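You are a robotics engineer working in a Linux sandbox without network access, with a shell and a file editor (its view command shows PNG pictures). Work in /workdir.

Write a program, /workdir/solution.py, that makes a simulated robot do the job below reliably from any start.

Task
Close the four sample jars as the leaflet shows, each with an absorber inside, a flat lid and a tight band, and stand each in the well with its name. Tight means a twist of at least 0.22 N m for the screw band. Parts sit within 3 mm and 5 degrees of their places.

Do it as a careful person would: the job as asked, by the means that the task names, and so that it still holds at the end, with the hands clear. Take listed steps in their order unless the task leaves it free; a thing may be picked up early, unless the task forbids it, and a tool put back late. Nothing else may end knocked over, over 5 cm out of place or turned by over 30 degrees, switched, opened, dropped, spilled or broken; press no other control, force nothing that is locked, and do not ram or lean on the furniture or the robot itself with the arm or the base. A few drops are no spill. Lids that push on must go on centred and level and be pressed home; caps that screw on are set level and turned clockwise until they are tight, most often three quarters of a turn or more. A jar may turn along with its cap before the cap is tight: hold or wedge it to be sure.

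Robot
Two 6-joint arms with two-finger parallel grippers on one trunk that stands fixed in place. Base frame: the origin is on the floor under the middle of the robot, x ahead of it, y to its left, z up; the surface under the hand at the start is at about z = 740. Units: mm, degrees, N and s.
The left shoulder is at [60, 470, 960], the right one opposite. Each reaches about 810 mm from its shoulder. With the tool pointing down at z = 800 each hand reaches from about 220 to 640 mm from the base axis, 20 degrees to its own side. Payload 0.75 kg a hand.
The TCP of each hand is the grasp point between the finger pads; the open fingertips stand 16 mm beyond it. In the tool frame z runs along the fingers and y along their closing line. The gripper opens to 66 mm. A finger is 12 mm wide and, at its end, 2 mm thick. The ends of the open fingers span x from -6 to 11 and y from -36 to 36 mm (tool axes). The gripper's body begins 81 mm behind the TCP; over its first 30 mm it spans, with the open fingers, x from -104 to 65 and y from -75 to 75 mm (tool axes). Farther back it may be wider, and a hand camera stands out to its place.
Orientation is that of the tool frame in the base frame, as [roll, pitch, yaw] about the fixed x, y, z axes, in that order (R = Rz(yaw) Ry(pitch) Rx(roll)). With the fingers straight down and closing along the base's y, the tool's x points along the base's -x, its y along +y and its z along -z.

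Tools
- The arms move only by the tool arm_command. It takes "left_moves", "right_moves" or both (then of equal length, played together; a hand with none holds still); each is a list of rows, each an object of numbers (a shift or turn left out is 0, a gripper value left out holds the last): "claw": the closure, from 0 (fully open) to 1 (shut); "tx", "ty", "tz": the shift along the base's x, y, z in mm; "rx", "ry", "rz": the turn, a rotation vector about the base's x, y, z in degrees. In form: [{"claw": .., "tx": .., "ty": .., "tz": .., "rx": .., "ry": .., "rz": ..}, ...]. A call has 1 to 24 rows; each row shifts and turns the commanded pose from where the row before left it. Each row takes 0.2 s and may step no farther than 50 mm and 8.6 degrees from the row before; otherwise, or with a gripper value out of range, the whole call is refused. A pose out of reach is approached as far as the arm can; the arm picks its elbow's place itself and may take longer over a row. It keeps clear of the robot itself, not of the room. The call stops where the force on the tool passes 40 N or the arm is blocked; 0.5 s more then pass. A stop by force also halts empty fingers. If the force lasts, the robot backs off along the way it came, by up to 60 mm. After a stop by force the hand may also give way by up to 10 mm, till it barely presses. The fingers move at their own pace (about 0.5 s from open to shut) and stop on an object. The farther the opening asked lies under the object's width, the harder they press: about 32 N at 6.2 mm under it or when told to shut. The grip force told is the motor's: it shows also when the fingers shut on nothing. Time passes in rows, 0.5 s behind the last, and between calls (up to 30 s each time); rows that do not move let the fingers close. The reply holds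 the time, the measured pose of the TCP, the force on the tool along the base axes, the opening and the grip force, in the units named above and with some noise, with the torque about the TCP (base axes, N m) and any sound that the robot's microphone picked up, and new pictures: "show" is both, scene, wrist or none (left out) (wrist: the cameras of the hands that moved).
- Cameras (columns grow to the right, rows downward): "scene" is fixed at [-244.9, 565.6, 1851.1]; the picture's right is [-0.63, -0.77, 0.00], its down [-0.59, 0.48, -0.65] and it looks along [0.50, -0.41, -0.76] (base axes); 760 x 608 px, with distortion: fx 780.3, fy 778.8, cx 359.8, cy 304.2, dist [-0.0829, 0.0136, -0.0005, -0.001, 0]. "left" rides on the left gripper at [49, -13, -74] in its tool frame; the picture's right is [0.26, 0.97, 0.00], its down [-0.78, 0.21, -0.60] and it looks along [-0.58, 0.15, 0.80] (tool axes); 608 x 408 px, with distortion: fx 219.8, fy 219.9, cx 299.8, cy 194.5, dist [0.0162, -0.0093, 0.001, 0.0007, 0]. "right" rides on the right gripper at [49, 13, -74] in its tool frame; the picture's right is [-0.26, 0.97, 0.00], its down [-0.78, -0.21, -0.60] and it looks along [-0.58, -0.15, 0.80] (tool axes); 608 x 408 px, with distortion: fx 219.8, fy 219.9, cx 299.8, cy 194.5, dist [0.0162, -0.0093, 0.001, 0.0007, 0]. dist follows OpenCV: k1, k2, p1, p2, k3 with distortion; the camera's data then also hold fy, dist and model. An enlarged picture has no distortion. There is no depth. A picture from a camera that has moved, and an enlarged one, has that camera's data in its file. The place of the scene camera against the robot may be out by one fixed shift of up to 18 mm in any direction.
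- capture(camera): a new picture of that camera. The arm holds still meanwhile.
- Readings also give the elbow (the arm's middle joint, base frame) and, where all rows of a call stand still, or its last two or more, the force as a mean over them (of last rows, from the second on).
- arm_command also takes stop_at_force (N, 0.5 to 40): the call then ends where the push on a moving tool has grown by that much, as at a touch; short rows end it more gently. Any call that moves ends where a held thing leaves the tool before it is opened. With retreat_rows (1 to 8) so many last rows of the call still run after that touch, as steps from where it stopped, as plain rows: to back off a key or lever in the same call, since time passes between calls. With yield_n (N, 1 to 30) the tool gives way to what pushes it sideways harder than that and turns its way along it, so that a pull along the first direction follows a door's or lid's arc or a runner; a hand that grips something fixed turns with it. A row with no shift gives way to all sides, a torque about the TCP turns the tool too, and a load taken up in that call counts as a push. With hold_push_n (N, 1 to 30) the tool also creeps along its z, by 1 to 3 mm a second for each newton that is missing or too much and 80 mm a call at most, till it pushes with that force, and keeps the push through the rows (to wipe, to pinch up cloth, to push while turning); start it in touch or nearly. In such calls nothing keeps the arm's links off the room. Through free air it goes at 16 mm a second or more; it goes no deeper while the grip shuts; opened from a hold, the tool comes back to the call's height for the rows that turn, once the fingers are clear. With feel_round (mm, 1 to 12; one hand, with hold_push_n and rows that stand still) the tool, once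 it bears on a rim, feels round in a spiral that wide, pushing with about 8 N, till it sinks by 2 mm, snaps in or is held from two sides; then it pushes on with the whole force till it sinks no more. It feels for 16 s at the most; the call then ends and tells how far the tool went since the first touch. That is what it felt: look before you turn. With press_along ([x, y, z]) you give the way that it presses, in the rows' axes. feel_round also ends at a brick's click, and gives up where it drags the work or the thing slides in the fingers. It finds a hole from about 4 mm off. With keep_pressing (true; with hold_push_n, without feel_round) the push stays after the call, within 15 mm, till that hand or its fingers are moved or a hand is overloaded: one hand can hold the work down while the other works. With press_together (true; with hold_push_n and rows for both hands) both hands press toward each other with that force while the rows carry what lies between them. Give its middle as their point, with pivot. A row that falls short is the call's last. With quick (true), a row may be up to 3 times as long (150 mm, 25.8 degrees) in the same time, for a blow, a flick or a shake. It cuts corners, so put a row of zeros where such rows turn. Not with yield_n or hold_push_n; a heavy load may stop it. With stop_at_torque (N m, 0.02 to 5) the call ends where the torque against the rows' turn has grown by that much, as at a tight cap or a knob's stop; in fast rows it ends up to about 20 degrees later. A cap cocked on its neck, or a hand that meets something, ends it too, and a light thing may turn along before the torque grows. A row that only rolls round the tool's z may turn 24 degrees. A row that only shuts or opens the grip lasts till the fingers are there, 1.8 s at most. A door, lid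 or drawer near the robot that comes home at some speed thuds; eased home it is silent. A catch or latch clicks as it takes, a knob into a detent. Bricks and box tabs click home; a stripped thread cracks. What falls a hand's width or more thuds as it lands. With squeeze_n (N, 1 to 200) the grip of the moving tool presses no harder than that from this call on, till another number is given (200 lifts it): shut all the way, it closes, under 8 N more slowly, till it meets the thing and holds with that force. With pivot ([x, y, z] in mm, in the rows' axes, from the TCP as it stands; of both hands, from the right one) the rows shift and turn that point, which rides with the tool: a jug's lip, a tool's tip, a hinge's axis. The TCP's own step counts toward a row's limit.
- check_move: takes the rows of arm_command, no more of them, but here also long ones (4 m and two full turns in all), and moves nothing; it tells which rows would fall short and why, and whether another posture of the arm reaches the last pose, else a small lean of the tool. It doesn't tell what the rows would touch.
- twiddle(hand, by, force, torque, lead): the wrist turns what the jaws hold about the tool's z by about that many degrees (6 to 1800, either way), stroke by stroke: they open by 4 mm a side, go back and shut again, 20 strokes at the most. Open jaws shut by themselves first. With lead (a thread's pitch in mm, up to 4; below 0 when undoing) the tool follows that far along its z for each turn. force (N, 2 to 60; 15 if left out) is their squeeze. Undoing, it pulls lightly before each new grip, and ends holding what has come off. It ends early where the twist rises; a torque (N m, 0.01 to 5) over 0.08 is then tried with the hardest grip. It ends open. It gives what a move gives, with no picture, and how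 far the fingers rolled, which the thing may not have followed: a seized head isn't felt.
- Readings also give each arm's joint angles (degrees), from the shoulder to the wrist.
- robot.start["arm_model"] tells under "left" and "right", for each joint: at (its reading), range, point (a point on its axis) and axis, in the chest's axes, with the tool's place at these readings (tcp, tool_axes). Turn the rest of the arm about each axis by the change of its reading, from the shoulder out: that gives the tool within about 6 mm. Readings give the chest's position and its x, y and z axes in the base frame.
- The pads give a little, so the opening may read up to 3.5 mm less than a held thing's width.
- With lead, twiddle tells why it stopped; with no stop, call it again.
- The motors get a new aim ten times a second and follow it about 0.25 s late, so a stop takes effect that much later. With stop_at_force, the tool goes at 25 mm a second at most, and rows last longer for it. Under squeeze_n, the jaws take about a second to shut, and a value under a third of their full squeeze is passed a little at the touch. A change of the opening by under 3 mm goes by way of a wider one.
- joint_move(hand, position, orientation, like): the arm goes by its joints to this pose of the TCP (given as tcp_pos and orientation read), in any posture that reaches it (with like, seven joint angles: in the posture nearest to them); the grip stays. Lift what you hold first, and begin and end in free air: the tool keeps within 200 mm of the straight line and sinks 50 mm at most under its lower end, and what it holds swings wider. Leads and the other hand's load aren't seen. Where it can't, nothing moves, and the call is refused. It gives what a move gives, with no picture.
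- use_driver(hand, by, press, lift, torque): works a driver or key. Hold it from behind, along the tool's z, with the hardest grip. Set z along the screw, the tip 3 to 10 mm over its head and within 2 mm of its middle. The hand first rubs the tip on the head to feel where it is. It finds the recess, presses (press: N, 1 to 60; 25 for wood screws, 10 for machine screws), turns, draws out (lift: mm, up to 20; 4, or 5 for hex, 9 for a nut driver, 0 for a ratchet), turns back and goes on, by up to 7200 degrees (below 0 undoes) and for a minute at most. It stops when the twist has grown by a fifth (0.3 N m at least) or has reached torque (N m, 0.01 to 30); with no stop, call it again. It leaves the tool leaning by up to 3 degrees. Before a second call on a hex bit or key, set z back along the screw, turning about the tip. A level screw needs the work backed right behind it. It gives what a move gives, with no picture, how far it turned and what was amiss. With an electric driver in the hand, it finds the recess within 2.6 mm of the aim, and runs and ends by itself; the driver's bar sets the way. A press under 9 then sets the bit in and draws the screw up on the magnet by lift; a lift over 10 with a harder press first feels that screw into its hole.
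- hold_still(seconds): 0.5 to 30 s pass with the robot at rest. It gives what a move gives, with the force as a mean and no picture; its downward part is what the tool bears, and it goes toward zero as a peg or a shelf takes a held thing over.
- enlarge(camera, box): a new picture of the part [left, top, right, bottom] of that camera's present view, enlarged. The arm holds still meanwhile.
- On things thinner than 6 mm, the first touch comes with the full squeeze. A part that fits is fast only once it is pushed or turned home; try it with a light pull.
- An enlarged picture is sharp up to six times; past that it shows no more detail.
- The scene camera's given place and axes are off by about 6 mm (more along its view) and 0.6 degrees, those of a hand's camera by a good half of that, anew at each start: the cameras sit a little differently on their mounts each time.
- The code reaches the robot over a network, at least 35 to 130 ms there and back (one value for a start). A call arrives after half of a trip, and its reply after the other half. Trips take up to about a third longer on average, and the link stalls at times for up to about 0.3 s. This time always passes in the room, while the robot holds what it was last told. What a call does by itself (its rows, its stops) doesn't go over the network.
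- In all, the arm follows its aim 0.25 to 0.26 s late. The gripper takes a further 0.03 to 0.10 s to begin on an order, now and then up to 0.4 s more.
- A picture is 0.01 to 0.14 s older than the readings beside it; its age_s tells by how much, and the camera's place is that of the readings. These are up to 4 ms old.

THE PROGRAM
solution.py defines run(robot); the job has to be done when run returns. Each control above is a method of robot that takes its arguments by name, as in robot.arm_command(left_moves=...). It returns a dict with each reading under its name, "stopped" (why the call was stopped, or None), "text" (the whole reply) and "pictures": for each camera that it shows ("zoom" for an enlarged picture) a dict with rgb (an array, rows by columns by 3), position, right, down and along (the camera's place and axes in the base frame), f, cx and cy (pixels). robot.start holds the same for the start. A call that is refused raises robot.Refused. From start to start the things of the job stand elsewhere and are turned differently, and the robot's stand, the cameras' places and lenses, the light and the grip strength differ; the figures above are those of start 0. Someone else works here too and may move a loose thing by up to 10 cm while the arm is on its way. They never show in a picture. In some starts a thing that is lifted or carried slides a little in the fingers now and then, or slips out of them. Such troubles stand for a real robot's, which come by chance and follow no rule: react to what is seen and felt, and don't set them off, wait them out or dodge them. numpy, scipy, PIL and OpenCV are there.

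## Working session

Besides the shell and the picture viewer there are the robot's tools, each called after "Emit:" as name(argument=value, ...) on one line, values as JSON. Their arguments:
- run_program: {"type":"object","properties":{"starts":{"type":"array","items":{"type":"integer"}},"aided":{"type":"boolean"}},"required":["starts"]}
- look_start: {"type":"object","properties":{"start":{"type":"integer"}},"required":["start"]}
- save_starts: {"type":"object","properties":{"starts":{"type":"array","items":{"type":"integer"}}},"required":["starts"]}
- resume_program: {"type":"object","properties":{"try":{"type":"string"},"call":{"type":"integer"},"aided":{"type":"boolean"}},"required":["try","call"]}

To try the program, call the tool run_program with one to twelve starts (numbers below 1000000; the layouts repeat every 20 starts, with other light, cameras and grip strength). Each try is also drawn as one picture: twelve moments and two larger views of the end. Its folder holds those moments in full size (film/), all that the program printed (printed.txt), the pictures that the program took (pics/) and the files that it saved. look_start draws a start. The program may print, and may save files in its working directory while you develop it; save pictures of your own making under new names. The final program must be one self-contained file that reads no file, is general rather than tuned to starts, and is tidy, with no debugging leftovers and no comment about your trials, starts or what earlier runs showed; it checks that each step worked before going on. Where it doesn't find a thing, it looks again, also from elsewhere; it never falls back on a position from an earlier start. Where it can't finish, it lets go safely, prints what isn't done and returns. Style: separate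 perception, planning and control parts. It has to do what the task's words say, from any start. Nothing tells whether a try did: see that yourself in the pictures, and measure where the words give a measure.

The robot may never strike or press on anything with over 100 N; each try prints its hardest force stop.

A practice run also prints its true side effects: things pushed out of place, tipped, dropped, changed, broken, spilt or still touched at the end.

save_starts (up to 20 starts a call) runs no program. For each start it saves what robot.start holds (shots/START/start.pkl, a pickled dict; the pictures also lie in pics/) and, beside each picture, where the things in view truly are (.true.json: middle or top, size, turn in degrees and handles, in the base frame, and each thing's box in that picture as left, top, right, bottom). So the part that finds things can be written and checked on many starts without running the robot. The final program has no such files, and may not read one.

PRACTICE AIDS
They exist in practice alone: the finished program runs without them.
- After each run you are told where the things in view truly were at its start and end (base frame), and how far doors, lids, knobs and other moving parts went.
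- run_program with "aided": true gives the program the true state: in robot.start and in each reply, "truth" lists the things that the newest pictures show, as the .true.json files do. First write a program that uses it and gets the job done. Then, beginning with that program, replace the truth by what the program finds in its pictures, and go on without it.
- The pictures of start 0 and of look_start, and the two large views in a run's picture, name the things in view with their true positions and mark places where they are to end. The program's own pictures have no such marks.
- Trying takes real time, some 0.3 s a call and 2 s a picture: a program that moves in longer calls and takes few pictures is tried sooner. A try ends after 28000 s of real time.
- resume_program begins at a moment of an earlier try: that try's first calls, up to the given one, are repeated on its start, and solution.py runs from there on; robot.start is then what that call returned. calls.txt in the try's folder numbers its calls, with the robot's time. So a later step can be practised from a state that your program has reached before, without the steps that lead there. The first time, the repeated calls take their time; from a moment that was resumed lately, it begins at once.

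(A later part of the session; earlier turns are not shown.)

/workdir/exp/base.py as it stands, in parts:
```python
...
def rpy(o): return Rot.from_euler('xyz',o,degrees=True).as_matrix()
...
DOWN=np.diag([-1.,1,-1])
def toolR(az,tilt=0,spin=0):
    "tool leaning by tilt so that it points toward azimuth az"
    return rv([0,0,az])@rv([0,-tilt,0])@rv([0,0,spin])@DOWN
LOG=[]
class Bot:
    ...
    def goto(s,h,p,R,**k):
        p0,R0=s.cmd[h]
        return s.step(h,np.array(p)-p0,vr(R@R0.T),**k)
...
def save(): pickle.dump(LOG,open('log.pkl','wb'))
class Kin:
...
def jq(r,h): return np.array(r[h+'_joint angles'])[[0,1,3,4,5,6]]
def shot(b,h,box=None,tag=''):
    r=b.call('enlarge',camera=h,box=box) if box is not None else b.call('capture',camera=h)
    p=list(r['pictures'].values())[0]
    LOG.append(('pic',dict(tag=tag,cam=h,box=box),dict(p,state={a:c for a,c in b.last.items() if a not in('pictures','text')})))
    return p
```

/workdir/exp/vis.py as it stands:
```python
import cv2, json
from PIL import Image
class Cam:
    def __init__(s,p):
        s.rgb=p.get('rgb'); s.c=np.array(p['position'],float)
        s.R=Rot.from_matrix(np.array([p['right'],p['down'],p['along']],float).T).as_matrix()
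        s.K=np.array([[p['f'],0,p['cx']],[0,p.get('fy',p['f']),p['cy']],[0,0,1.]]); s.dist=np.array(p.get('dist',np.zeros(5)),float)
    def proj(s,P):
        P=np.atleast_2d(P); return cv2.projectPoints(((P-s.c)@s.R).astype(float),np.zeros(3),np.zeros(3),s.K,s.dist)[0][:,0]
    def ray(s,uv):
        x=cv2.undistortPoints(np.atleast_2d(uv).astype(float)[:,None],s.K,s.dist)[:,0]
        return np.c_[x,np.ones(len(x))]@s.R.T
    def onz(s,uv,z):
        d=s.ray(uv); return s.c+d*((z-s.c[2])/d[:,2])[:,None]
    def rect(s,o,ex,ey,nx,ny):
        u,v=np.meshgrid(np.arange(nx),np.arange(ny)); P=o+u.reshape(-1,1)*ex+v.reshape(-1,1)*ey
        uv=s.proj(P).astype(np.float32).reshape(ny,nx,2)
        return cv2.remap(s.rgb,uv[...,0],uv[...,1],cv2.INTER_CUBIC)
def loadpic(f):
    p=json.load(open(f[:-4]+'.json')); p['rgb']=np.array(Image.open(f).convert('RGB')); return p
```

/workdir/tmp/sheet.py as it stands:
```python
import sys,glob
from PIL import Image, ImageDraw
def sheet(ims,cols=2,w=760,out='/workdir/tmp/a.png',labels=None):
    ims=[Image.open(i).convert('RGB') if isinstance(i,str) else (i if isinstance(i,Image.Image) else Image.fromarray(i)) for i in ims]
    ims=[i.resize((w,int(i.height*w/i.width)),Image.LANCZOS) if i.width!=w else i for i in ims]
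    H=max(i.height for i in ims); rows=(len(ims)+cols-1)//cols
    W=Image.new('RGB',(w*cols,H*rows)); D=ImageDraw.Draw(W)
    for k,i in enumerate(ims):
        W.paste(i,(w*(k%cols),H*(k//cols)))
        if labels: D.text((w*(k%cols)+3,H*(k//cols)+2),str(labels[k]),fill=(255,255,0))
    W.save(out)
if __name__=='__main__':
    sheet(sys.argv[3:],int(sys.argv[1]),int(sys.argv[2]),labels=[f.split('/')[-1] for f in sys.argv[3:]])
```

View /workdir/tmp/a.png

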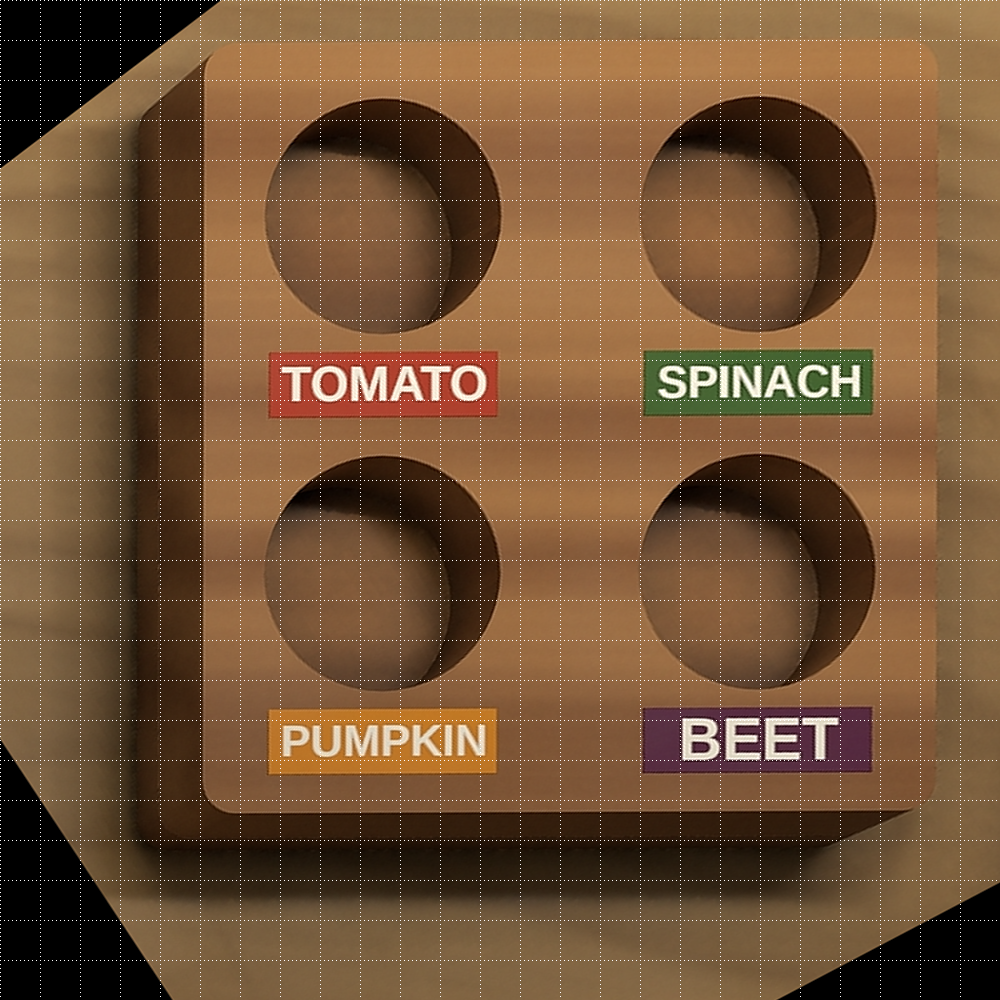

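```bash
cd /workdir; cat >> exp/base.py <<'E'
CAMP={'left':np.array([49.,-13,-74]),'right':np.array([49.,13,-74])}
def camR(start,h):
    p=start['pictures'][h]; return rpy(start[h+'_orientation']).T@np.array([p['right'],p['down'],p['along']]).T
def truth(robot,name): return [t for t in robot.start['truth'] if t['name']==name] if isinstance(robot.start['truth'],list) else [t for t in robot.start['truth']['things'] if t['name']==name]
E
cat > exp/e3.py <<'E'
def run(robot):
    b=Bot(robot); st=robot.start
    H=np.array(truth(robot,'jar holder')[0]['centre'])+[0,0,13]
    LOG.append(('start',{},{k:v for k,v in st.items() if k!='pictures'}))
    for h in('left','right'): b.cmd[h]=(b.cmd[h][0],DOWN)
    rng=np.random.default_rng(1)
    park={'left':[300,450,1000],'right':[300,-450,1000]}
    for h in park: b.goto(h,park[h],DOWN)
    for h in('left','right'):
        K=Kin(st,h); sg=1 if h=='left' else -1; n=0; sh=np.array([60,470*sg,960.])
        while n<22:
            p=H+[rng.uniform(-220,60),sg*rng.uniform(-60,220),rng.uniform(85,220)]
            azs=np.degrees(np.arctan2(*(p-sh)[1::-1]))
            tilt=rng.uniform(0,45) if n%2 else rng.uniform(0,8)
            R=toolR(azs+rng.uniform(-30,30),tilt,rng.uniform(-70,70) if n%3 else rng.uniform(-140,140))
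            c=p+R@CAMP[h]; v=(R@camR(st,h)).T@(H-c); uv=v[:2]/v[2]*220+[300,195]
            if not(v[2]>0 and 220<uv[0]<380 and 60<uv[1]<150 and v[2]<300): continue
            if np.linalg.norm(p-200*R[:,2]-sh)>590: continue
            b.goto(h,p,R,still=2); n+=1
            w=220*150/v[2]
            box=[int(max(0,uv[0]-w)),int(max(0,uv[1]-w*.67)),int(min(608,uv[0]+w)),int(min(408,uv[1]+w*.67))]
            shot(b,h,box,tag='cal')
        b.goto(h,park[h],DOWN)
    save()
E
cat exp/base.py exp/e3.py > solution.py
```

```text
(no output)
```

Emit:
run_program(starts=[1,12,5], aided=true)

```text
start 1: the program ran to its end; ended at 118 s after 93 calls; force stops 5, the hardest at 40 N; side effects: none; picture: runs/006_start1/film.png
truly, at the start (base frame, mm): jar holder middle [411.0, 80.0, 753.0], turned 70.0 degrees; tomato jar middle [601.0, 176.0, 769.0], turned 54.0 degrees; small absorber sachet middle [592.0, 474.0, 760.0], turned -86.0 degrees; flat lid middle [514.0, -170.0, 766.0], turned -88.0 degrees; spinach jar middle [422.0, 321.0, 784.0], turned -116.0 degrees; small absorber sachet middle [596.0, 418.0, 760.0], turned -86.0 degrees; flat lid middle [603.0, -166.0, 766.0], turned -88.0 degrees; small absorber sachet middle [600.0, 362.0, 760.0], turned -86.0 degrees; flat lid middle [606.0, -255.0, 766.0], turned -88.0 degrees; beet jar middle [474.0, 520.0, 778.0], turned 27.0 degrees; small absorber sachet middle [604.0, 306.0, 760.0], turned -86.0 degrees; flat lid middle [610.0, -344.0, 766.0], turned -88.0 degrees; screw band middle [536.0, -300.0, 762.0], turned 95.0 degrees; screw band middle [595.0, -425.0, 747.0], turned 131.0 degrees; screw band middle [389.0, -173.0, 762.0], turned -165.0 degrees; screw band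 middle [309.0, -337.0, 747.0], turned 83.0 degrees
truly, at the end (base frame, mm): jar holder middle [411.0, 80.0, 753.0], turned 70.0 degrees; tomato jar middle [601.0, 176.0, 769.0], turned 54.0 degrees; small absorber sachet middle [592.0, 474.0, 760.0], turned -86.0 degrees; flat lid middle [514.0, -170.0, 766.0], turned -88.0 degrees; spinach jar middle [422.0, 321.0, 784.0], turned -116.0 degrees; small absorber sachet middle [596.0, 418.0, 760.0], turned -86.0 degrees; flat lid middle [603.0, -166.0, 766.0], turned -88.0 degrees; pumpkin jar middle [315.0, 340.0, 769.0], turned -98.0 degrees; small absorber sachet middle [600.0, 362.0, 760.0], turned -86.0 degrees; flat lid middle [606.0, -255.0, 766.0], turned -88.0 degrees; beet jar middle [474.0, 520.0, 778.0], turned 27.0 degrees; flat lid middle [610.0, -344.0, 766.0], turned -88.0 degrees; screw band middle [536.0, -300.0, 762.0], turned 95.0 degrees; screw band middle [595.0, -425.0, 747.0], turned 131.0 degrees; screw band middle [389.0, -173.0, 762.0], turned -165.0 degrees; screw band middle [309.0, -337.0, 747.0], turned 83.0 degrees
STOP stopped in row 1 (right hand): the force on the tool passed its limit at 40 N (the readings are from after the stop); the commanded pose is now the measured one
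STOP stopped in row 2 (right hand): the force on the tool passed its limit at 40 N (the readings are from after the stop); the commanded pose is now the measured one
STOP stopped in row 3 (right hand): the force on the tool passed its limit at 40 N (the readings are from after the stop); the commanded pose is now the measured one
STOP stopped in row 3 (right hand): the force on the tool passed its limit at 40 N (the readings are from after the stop); the commanded pose is now the measured one
STOP stopped in row 2 (right hand): the force on the tool passed its limit at 40 N (the readings are from after the stop); the commanded pose is now the measured one

start 12: the program ran to its end; ended at 124 s after 92 calls; force stops 0; side effects: none; picture: runs/006_start12/film.png
truly, at the start (base frame, mm): jar holder middle [420.0, 35.0, 753.0], turned 93.0 degrees; tomato jar middle [399.0, 178.0, 776.0], turned -22.0 degrees; small absorber sachet middle [474.0, 423.0, 760.0], turned -80.0 degrees; flat lid middle [401.0, -173.0, 766.0], turned -86.0 degrees; spinach jar middle [303.0, 320.0, 784.0], turned -133.0 degrees; small absorber sachet middle [483.0, 368.0, 760.0], turned -80.0 degrees; flat lid middle [490.0, -166.0, 766.0], turned -86.0 degrees; pumpkin jar middle [240.0, 58.0, 769.0], turned -78.0 degrees; small absorber sachet middle [493.0, 313.0, 760.0], turned -80.0 degrees; flat lid middle [497.0, -255.0, 766.0], turned -86.0 degrees; beet jar middle [285.0, 213.0, 784.0], turned 41.0 degrees; small absorber sachet middle [502.0, 258.0, 760.0], turned -80.0 degrees; flat lid middle [504.0, -343.0, 766.0], turned -86.0 degrees; screw band middle [409.0, -243.0, 762.0], turned -89.0 degrees; screw band middle [291.0, -303.0, 762.0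], turned 116.0 degrees; screw band middle [428.0, -373.0, 762.0], turned 23.0 degrees
truly, at the end (base frame, mm): jar holder middle [420.0, 35.0, 753.0], turned 93.0 degrees; tomato jar middle [399.0, 178.0, 776.0], turned -22.0 degrees; small absorber sachet middle [474.0, 423.0, 760.0], turned -80.0 degrees; flat lid middle [401.0, -173.0, 766.0], turned -86.0 degrees; spinach jar middle [303.0, 320.0, 784.0], turned -133.0 degrees; small absorber sachet middle [483.0, 368.0, 760.0], turned -80.0 degrees; flat lid middle [490.0, -166.0, 766.0], turned -86.0 degrees; pumpkin jar middle [240.0, 58.0, 769.0], turned -78.0 degrees; small absorber sachet middle [493.0, 313.0, 760.0], turned -80.0 degrees; flat lid middle [497.0, -255.0, 766.0], turned -86.0 degrees; beet jar middle [285.0, 213.0, 784.0], turned 41.0 degrees; small absorber sachet middle [502.0, 258.0, 760.0], turned -80.0 degrees; flat lid middle [504.0, -343.0, 766.0], turned -86.0 degrees; screw band middle [409.0, -243.0, 762.0], turned -89.0 degrees; screw band middle [291.0, -303.0, 762.0], turned 116.0 degrees; screw band middle [428.0, -373.0, 762.0], turned 23.0 degrees
STOP stopped in row 8 (left hand): the arm was blocked; the commanded pose is now the measured one

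start 5: the program ran to its end; ended at 144 s after 92 calls; force stops 0; side effects: none; picture: runs/006_start5/film.png
truly, at the start (base frame, mm): jar holder middle [536.0, 60.0, 753.0], turned -82.0 degrees; tomato jar middle [324.0, 123.0, 769.0], turned 172.0 degrees; flat lid middle [486.0, -136.0, 766.0], turned -90.0 degrees; spinach jar middle [399.0, 238.0, 769.0], turned 176.0 degrees; small absorber sachet middle [581.0, 386.0, 760.0], turned -100.0 degrees; flat lid middle [575.0, -136.0, 766.0], turned -90.0 degrees; pumpkin jar middle [655.0, 409.0, 769.0], turned -81.0 degrees; small absorber sachet middle [571.0, 331.0, 760.0], turned -100.0 degrees; flat lid middle [575.0, -225.0, 766.0], turned -90.0 degrees; beet jar middle [365.0, 442.0, 784.0], turned 47.0 degrees; small absorber sachet middle [561.0, 276.0, 760.0], turned -100.0 degrees; flat lid middle [575.0, -314.0, 766.0], turned -90.0 degrees; screw band middle [394.0, -409.0, 747.0], turned -101.0 degrees; screw band middle [342.0, -16.0, 747.0], turned 148.0 degrees; screw band middle [309.0, -214.0, 747.0], turned -8.0 degrees; screw band middle [399.0, -114.0, 762.0], turned 42.0 degrees
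truly, at the end (base frame, mm): jar holder middle [536.0, 60.0, 753.0], turned -82.0 degrees; tomato jar middle [324.0, 123.0, 769.0], turned 172.0 degrees; small absorber sachet middle [590.0, 441.0, 760.0], turned -100.0 degrees; flat lid middle [486.0, -136.0, 766.0], turned -90.0 degrees; spinach jar middle [399.0, 238.0, 769.0], turned 176.0 degrees; small absorber sachet middle [581.0, 386.0, 760.0], turned -100.0 degrees; flat lid middle [575.0, -136.0, 766.0], turned -90.0 degrees; pumpkin jar middle [655.0, 409.0, 769.0], turned -81.0 degrees; small absorber sachet middle [571.0, 331.0, 760.0], turned -100.0 degrees; flat lid middle [575.0, -225.0, 766.0], turned -90.0 degrees; beet jar middle [365.0, 442.0, 784.0], turned 47.0 degrees; small absorber sachet middle [561.0, 276.0, 760.0], turned -100.0 degrees; flat lid middle [575.0, -314.0, 766.0], turned -90.0 degrees; screw band middle [394.0, -409.0, 747.0], turned -101.0 degrees; screw band middle [342.0, -16.0, 747.0], turned 148.0 degrees; screw band middle [309.0, -214.0, 747.0], turned -8.0 degrees
```

```bash
cd /workdir; ls runs; python tmp/sheet.py 6 250 $(ls runs/006*/pics/*zoom.png | awk 'NR%2==0')
```

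```text
002_start1
003_start5
004_start5
005_start1
006_start1
006_start12
006_start5
```

View /workdir/tmp/a.png

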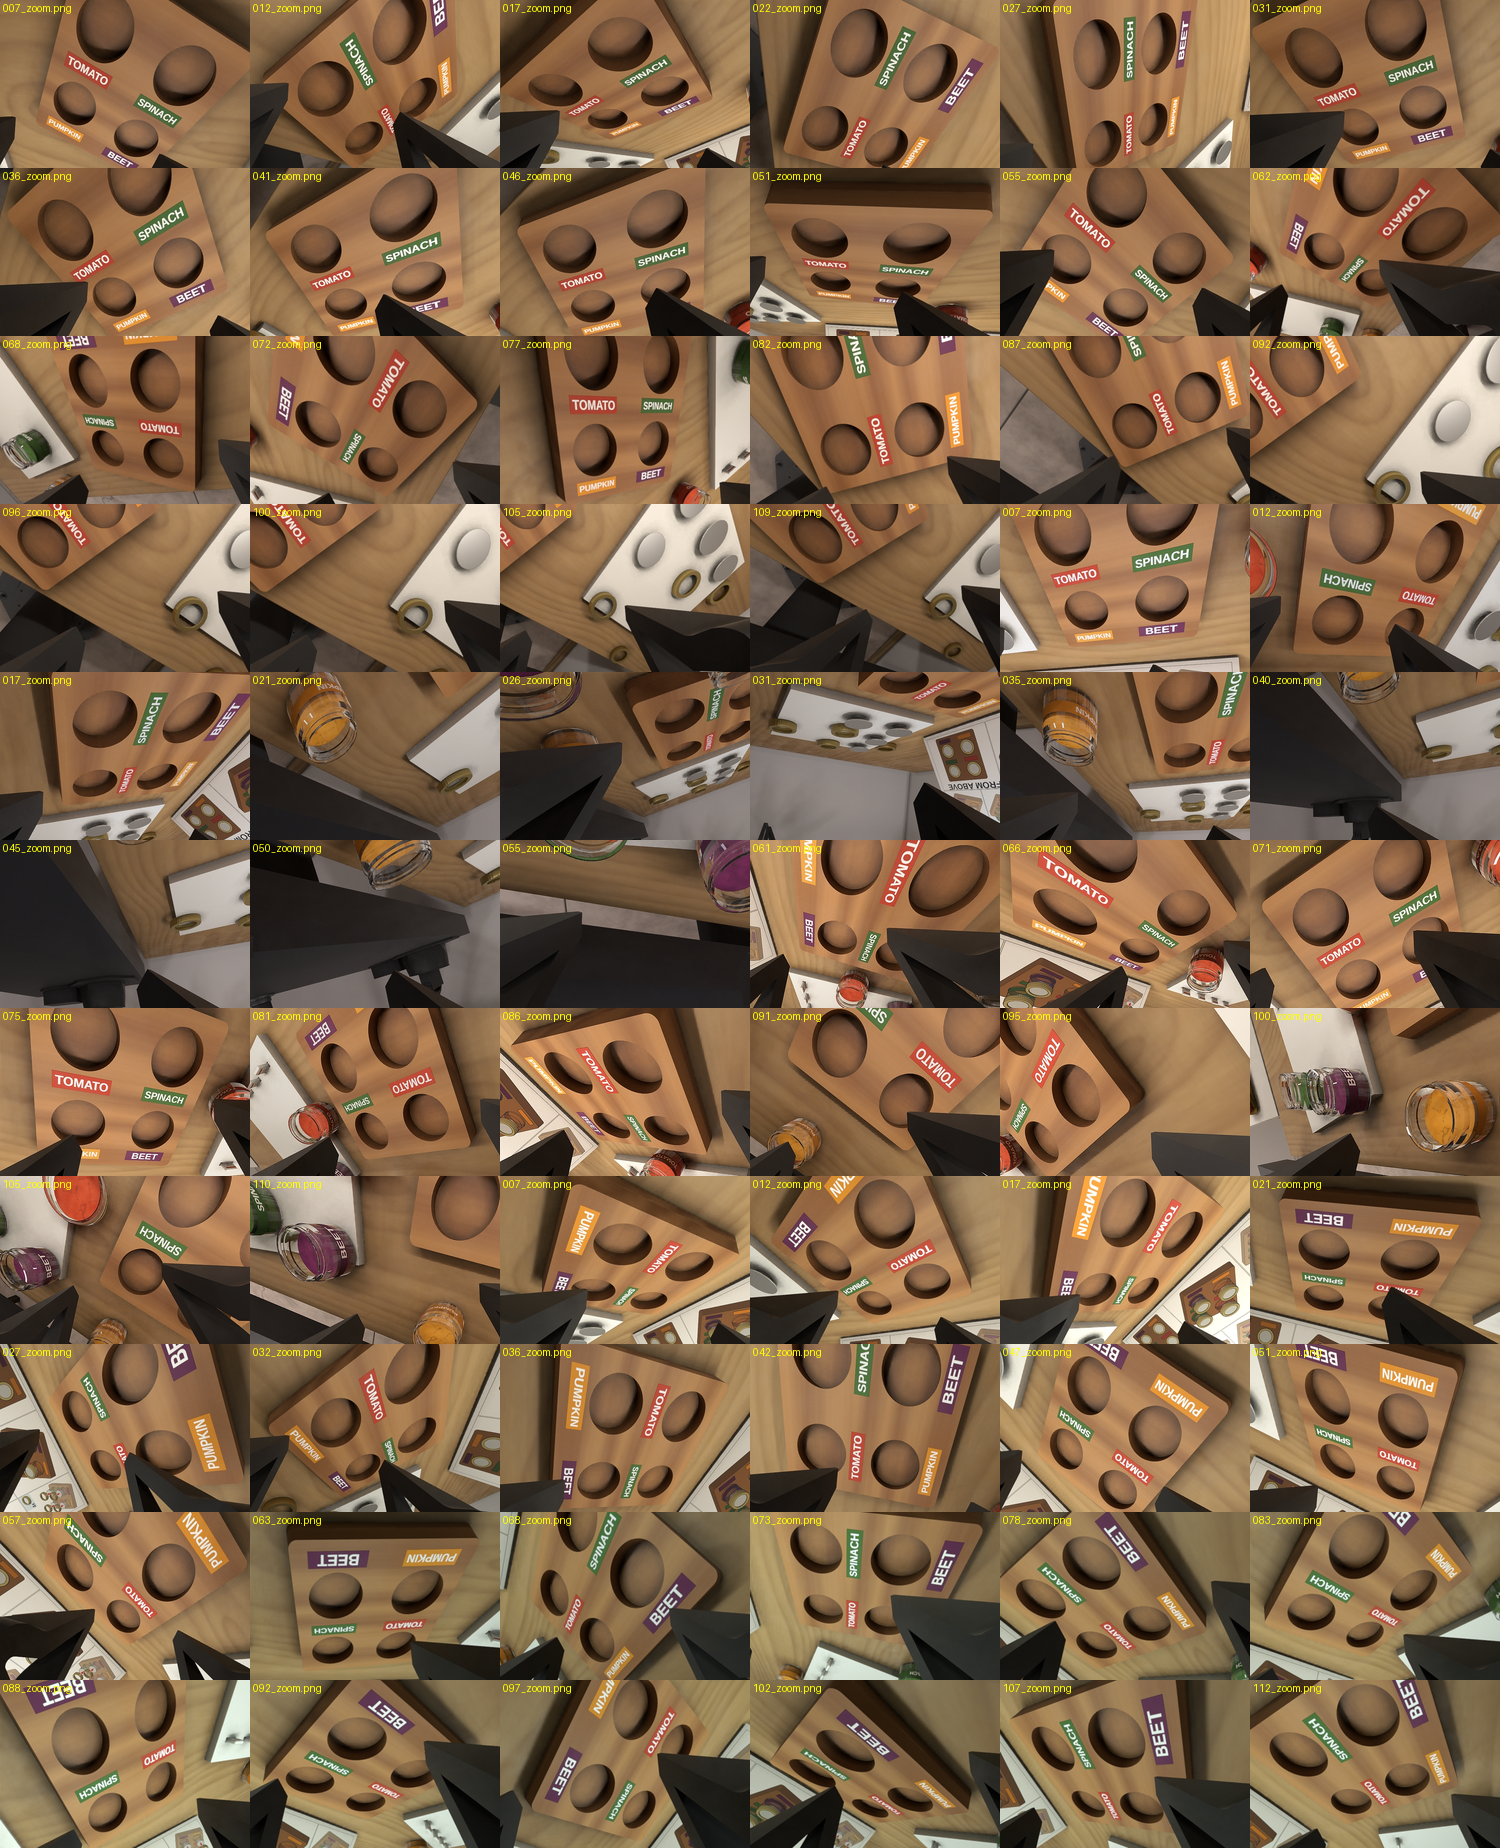

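```bash
cd /workdir; cat > tmp/an3.py <<'E'
exec(open('/workdir/exp/base.py').read());exec(open('/workdir/exp/vis.py').read())
for run in ('006_start1','006_start12'):
    L=pickle.load(open(f'runs/{run}/log.pkl','rb')); prev=None
    for n,k,r in L:
        if n=='arm_command':
            h=[a for a in k if 'moves' in a][0][:-6]
            if r['stopped']: print(run,h,r['stopped'][:60],jq(prev,h),'->',jq(r,h),r[h+'_tcp_pos'],r[h+'_ft_force'],{a:round(v,1) for a,v in k[h+'_moves'][0].items()})
            prev=r
# label colours over the saved starts
np.set_printoptions(precision=2)
for s in range(20):
    st=pickle.load(open(f'shots/{s}/start.pkl','rb'))
    for cam in ('scene','left','right'):
        im=st['pictures'][cam]['rgb'].astype(float)
        f=im.reshape(-1,3); m=f.min(1); w=f[(m>np.percentile(m,90))&(f.max(1)<250)]
        print(cam[0],np.median(w,0).round(),end=' ')
    print()
E
python tmp/an3.py
```

```text
006_start1 right stopped in row 1 (right hand): the force on the tool passed  [ 58.   57.6   5.4 -15.7 116.4 174.2] -> [ 58.   58.2   7.8 -15.9 116.8 174.4] [391.4, -31.4, 996.2] [2.1, 3.3, 1.6] {'tx': 0.6, 'ty': 2.2, 'tz': 2.9, 'rx': 1.7, 'ry': 1.1, 'rz': -7.4}
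006_start1 right stopped in row 2 (right hand): the force on the tool passed  [ 58.   58.2   7.8 -15.9 116.8 174.4] -> [ 58.   60.6   7.9 -17.  117.8 170.1] [392.9, -35.5, 973.5] [5.6, 6.5, -1.7] {'tx': 8.5, 'ty': -4.4, 'tz': -11.9, 'rx': -3.0, 'ry': 0.4, 'rz': 7.3}
006_start1 right stopped in row 3 (right hand): the force on the tool passed  [ 58.   60.6   7.9 -17.  117.8 170.1] -> [ 58.   60.7   7.9 -16.5 119.7 174.5] [387.1, -39.4, 973.8] [5.3, 7.4, 6.5] {'tx': -5.2, 'ty': -2.0, 'tz': -1.3, 'rx': 2.0, 'ry': -0.6, 'rz': -7.1}
006_start1 right stopped in row 3 (right hand): the force on the tool passed  [ 58.   60.7   7.9 -16.5 119.7 174.5] -> [ 59.1  61.1   7.6 -19.1 120.6 165. ] [382.9, -39.3, 973.4] [9.7, 15.0, 8.8] {'tx': -2.8, 'ty': 1.7, 'tz': 5.9, 'rx': -1.7, 'ry': -0.4, 'rz': 7.8}
006_start1 right stopped in row 2 (right hand): the force on the tool passed  [ 58.3  63.9   8.1 -16.7 114.4 170.5] -> [ 57.7  65.3   8.  -17.  117.6 170.6] [394.7, -37.5, 928.4] [4.2, 5.9, 4.9] {'tx': -3.4, 'ty': -37.3, 'tz': 10.2, 'rx': -0.6, 'ry': 1.0, 'rz': -5.0}
006_start12 left stopped in row 8 (left hand): the arm was blocked; the comma [  30.9    4.8  140.7  112.7   26.1 -173. ] -> [  41.5    7.5  134.4  166.5    4.7 -166.4] [371.0, 189.5, 866.6] [2.6, 2.7, 0.2] {'tx': 4.1, 'ty': -3.2, 'tz': -1.8, 'rx': -1.2, 'ry': 3.6, 'rz': 6.7}
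s [208. 194. 178.] l [214. 217. 203.] r [193. 187. 170.] 
s [219. 214. 201.] l [180. 174. 162.] r [193. 182. 168.] 
s [220. 216. 207.] l [231. 232. 219.] r [242. 241. 228.] 
s [180. 175. 162.] l [176. 168. 152.] r [134. 131. 121.] 
s [228. 219. 208.] l [225. 218. 206.] r [195. 190. 180.] 
s [233. 223. 203.] l [215. 212. 198.] r [203. 214. 199.] 
s [216. 203. 188.] l [227. 211. 194.] r [172. 173. 167.] 
s [222. 204. 183.] l [228. 219. 197.] r [226. 224. 210.] 
s [183. 173. 161.] l [210. 195. 179.] r [165. 161. 153.] 
s [210. 194. 176.] l [199. 195. 182.] r [190. 181. 167.] 
s [182. 179. 169.] l [201. 192. 180.] r [205. 192. 177.] 
s [188. 188. 190.] l [203. 199. 198.] r [187. 192. 197.] 
s [232. 223. 208.] l [201. 197. 194.] r [242. 231. 217.] 
s [210. 193. 176.] l [210. 198. 187.] r [176. 167. 151.] 
s [192. 187. 196.] l [214. 207. 201.] r [198. 190. 184.] 
s [165. 162. 155.] l [218. 218. 206.] r [189. 191. 182.] 
s [214. 205. 187.] l [203. 197. 179.] r [185. 180. 164.] 
s [247. 243. 236.] l [227. 223. 216.] r [210. 213. 214.] 
s [177. 174. 159.] l [188. 179. 165.] r [182. 169. 155.] 
s [220. 212. 203.] l [209. 201. 192.] r [227. 219. 212.] 
```

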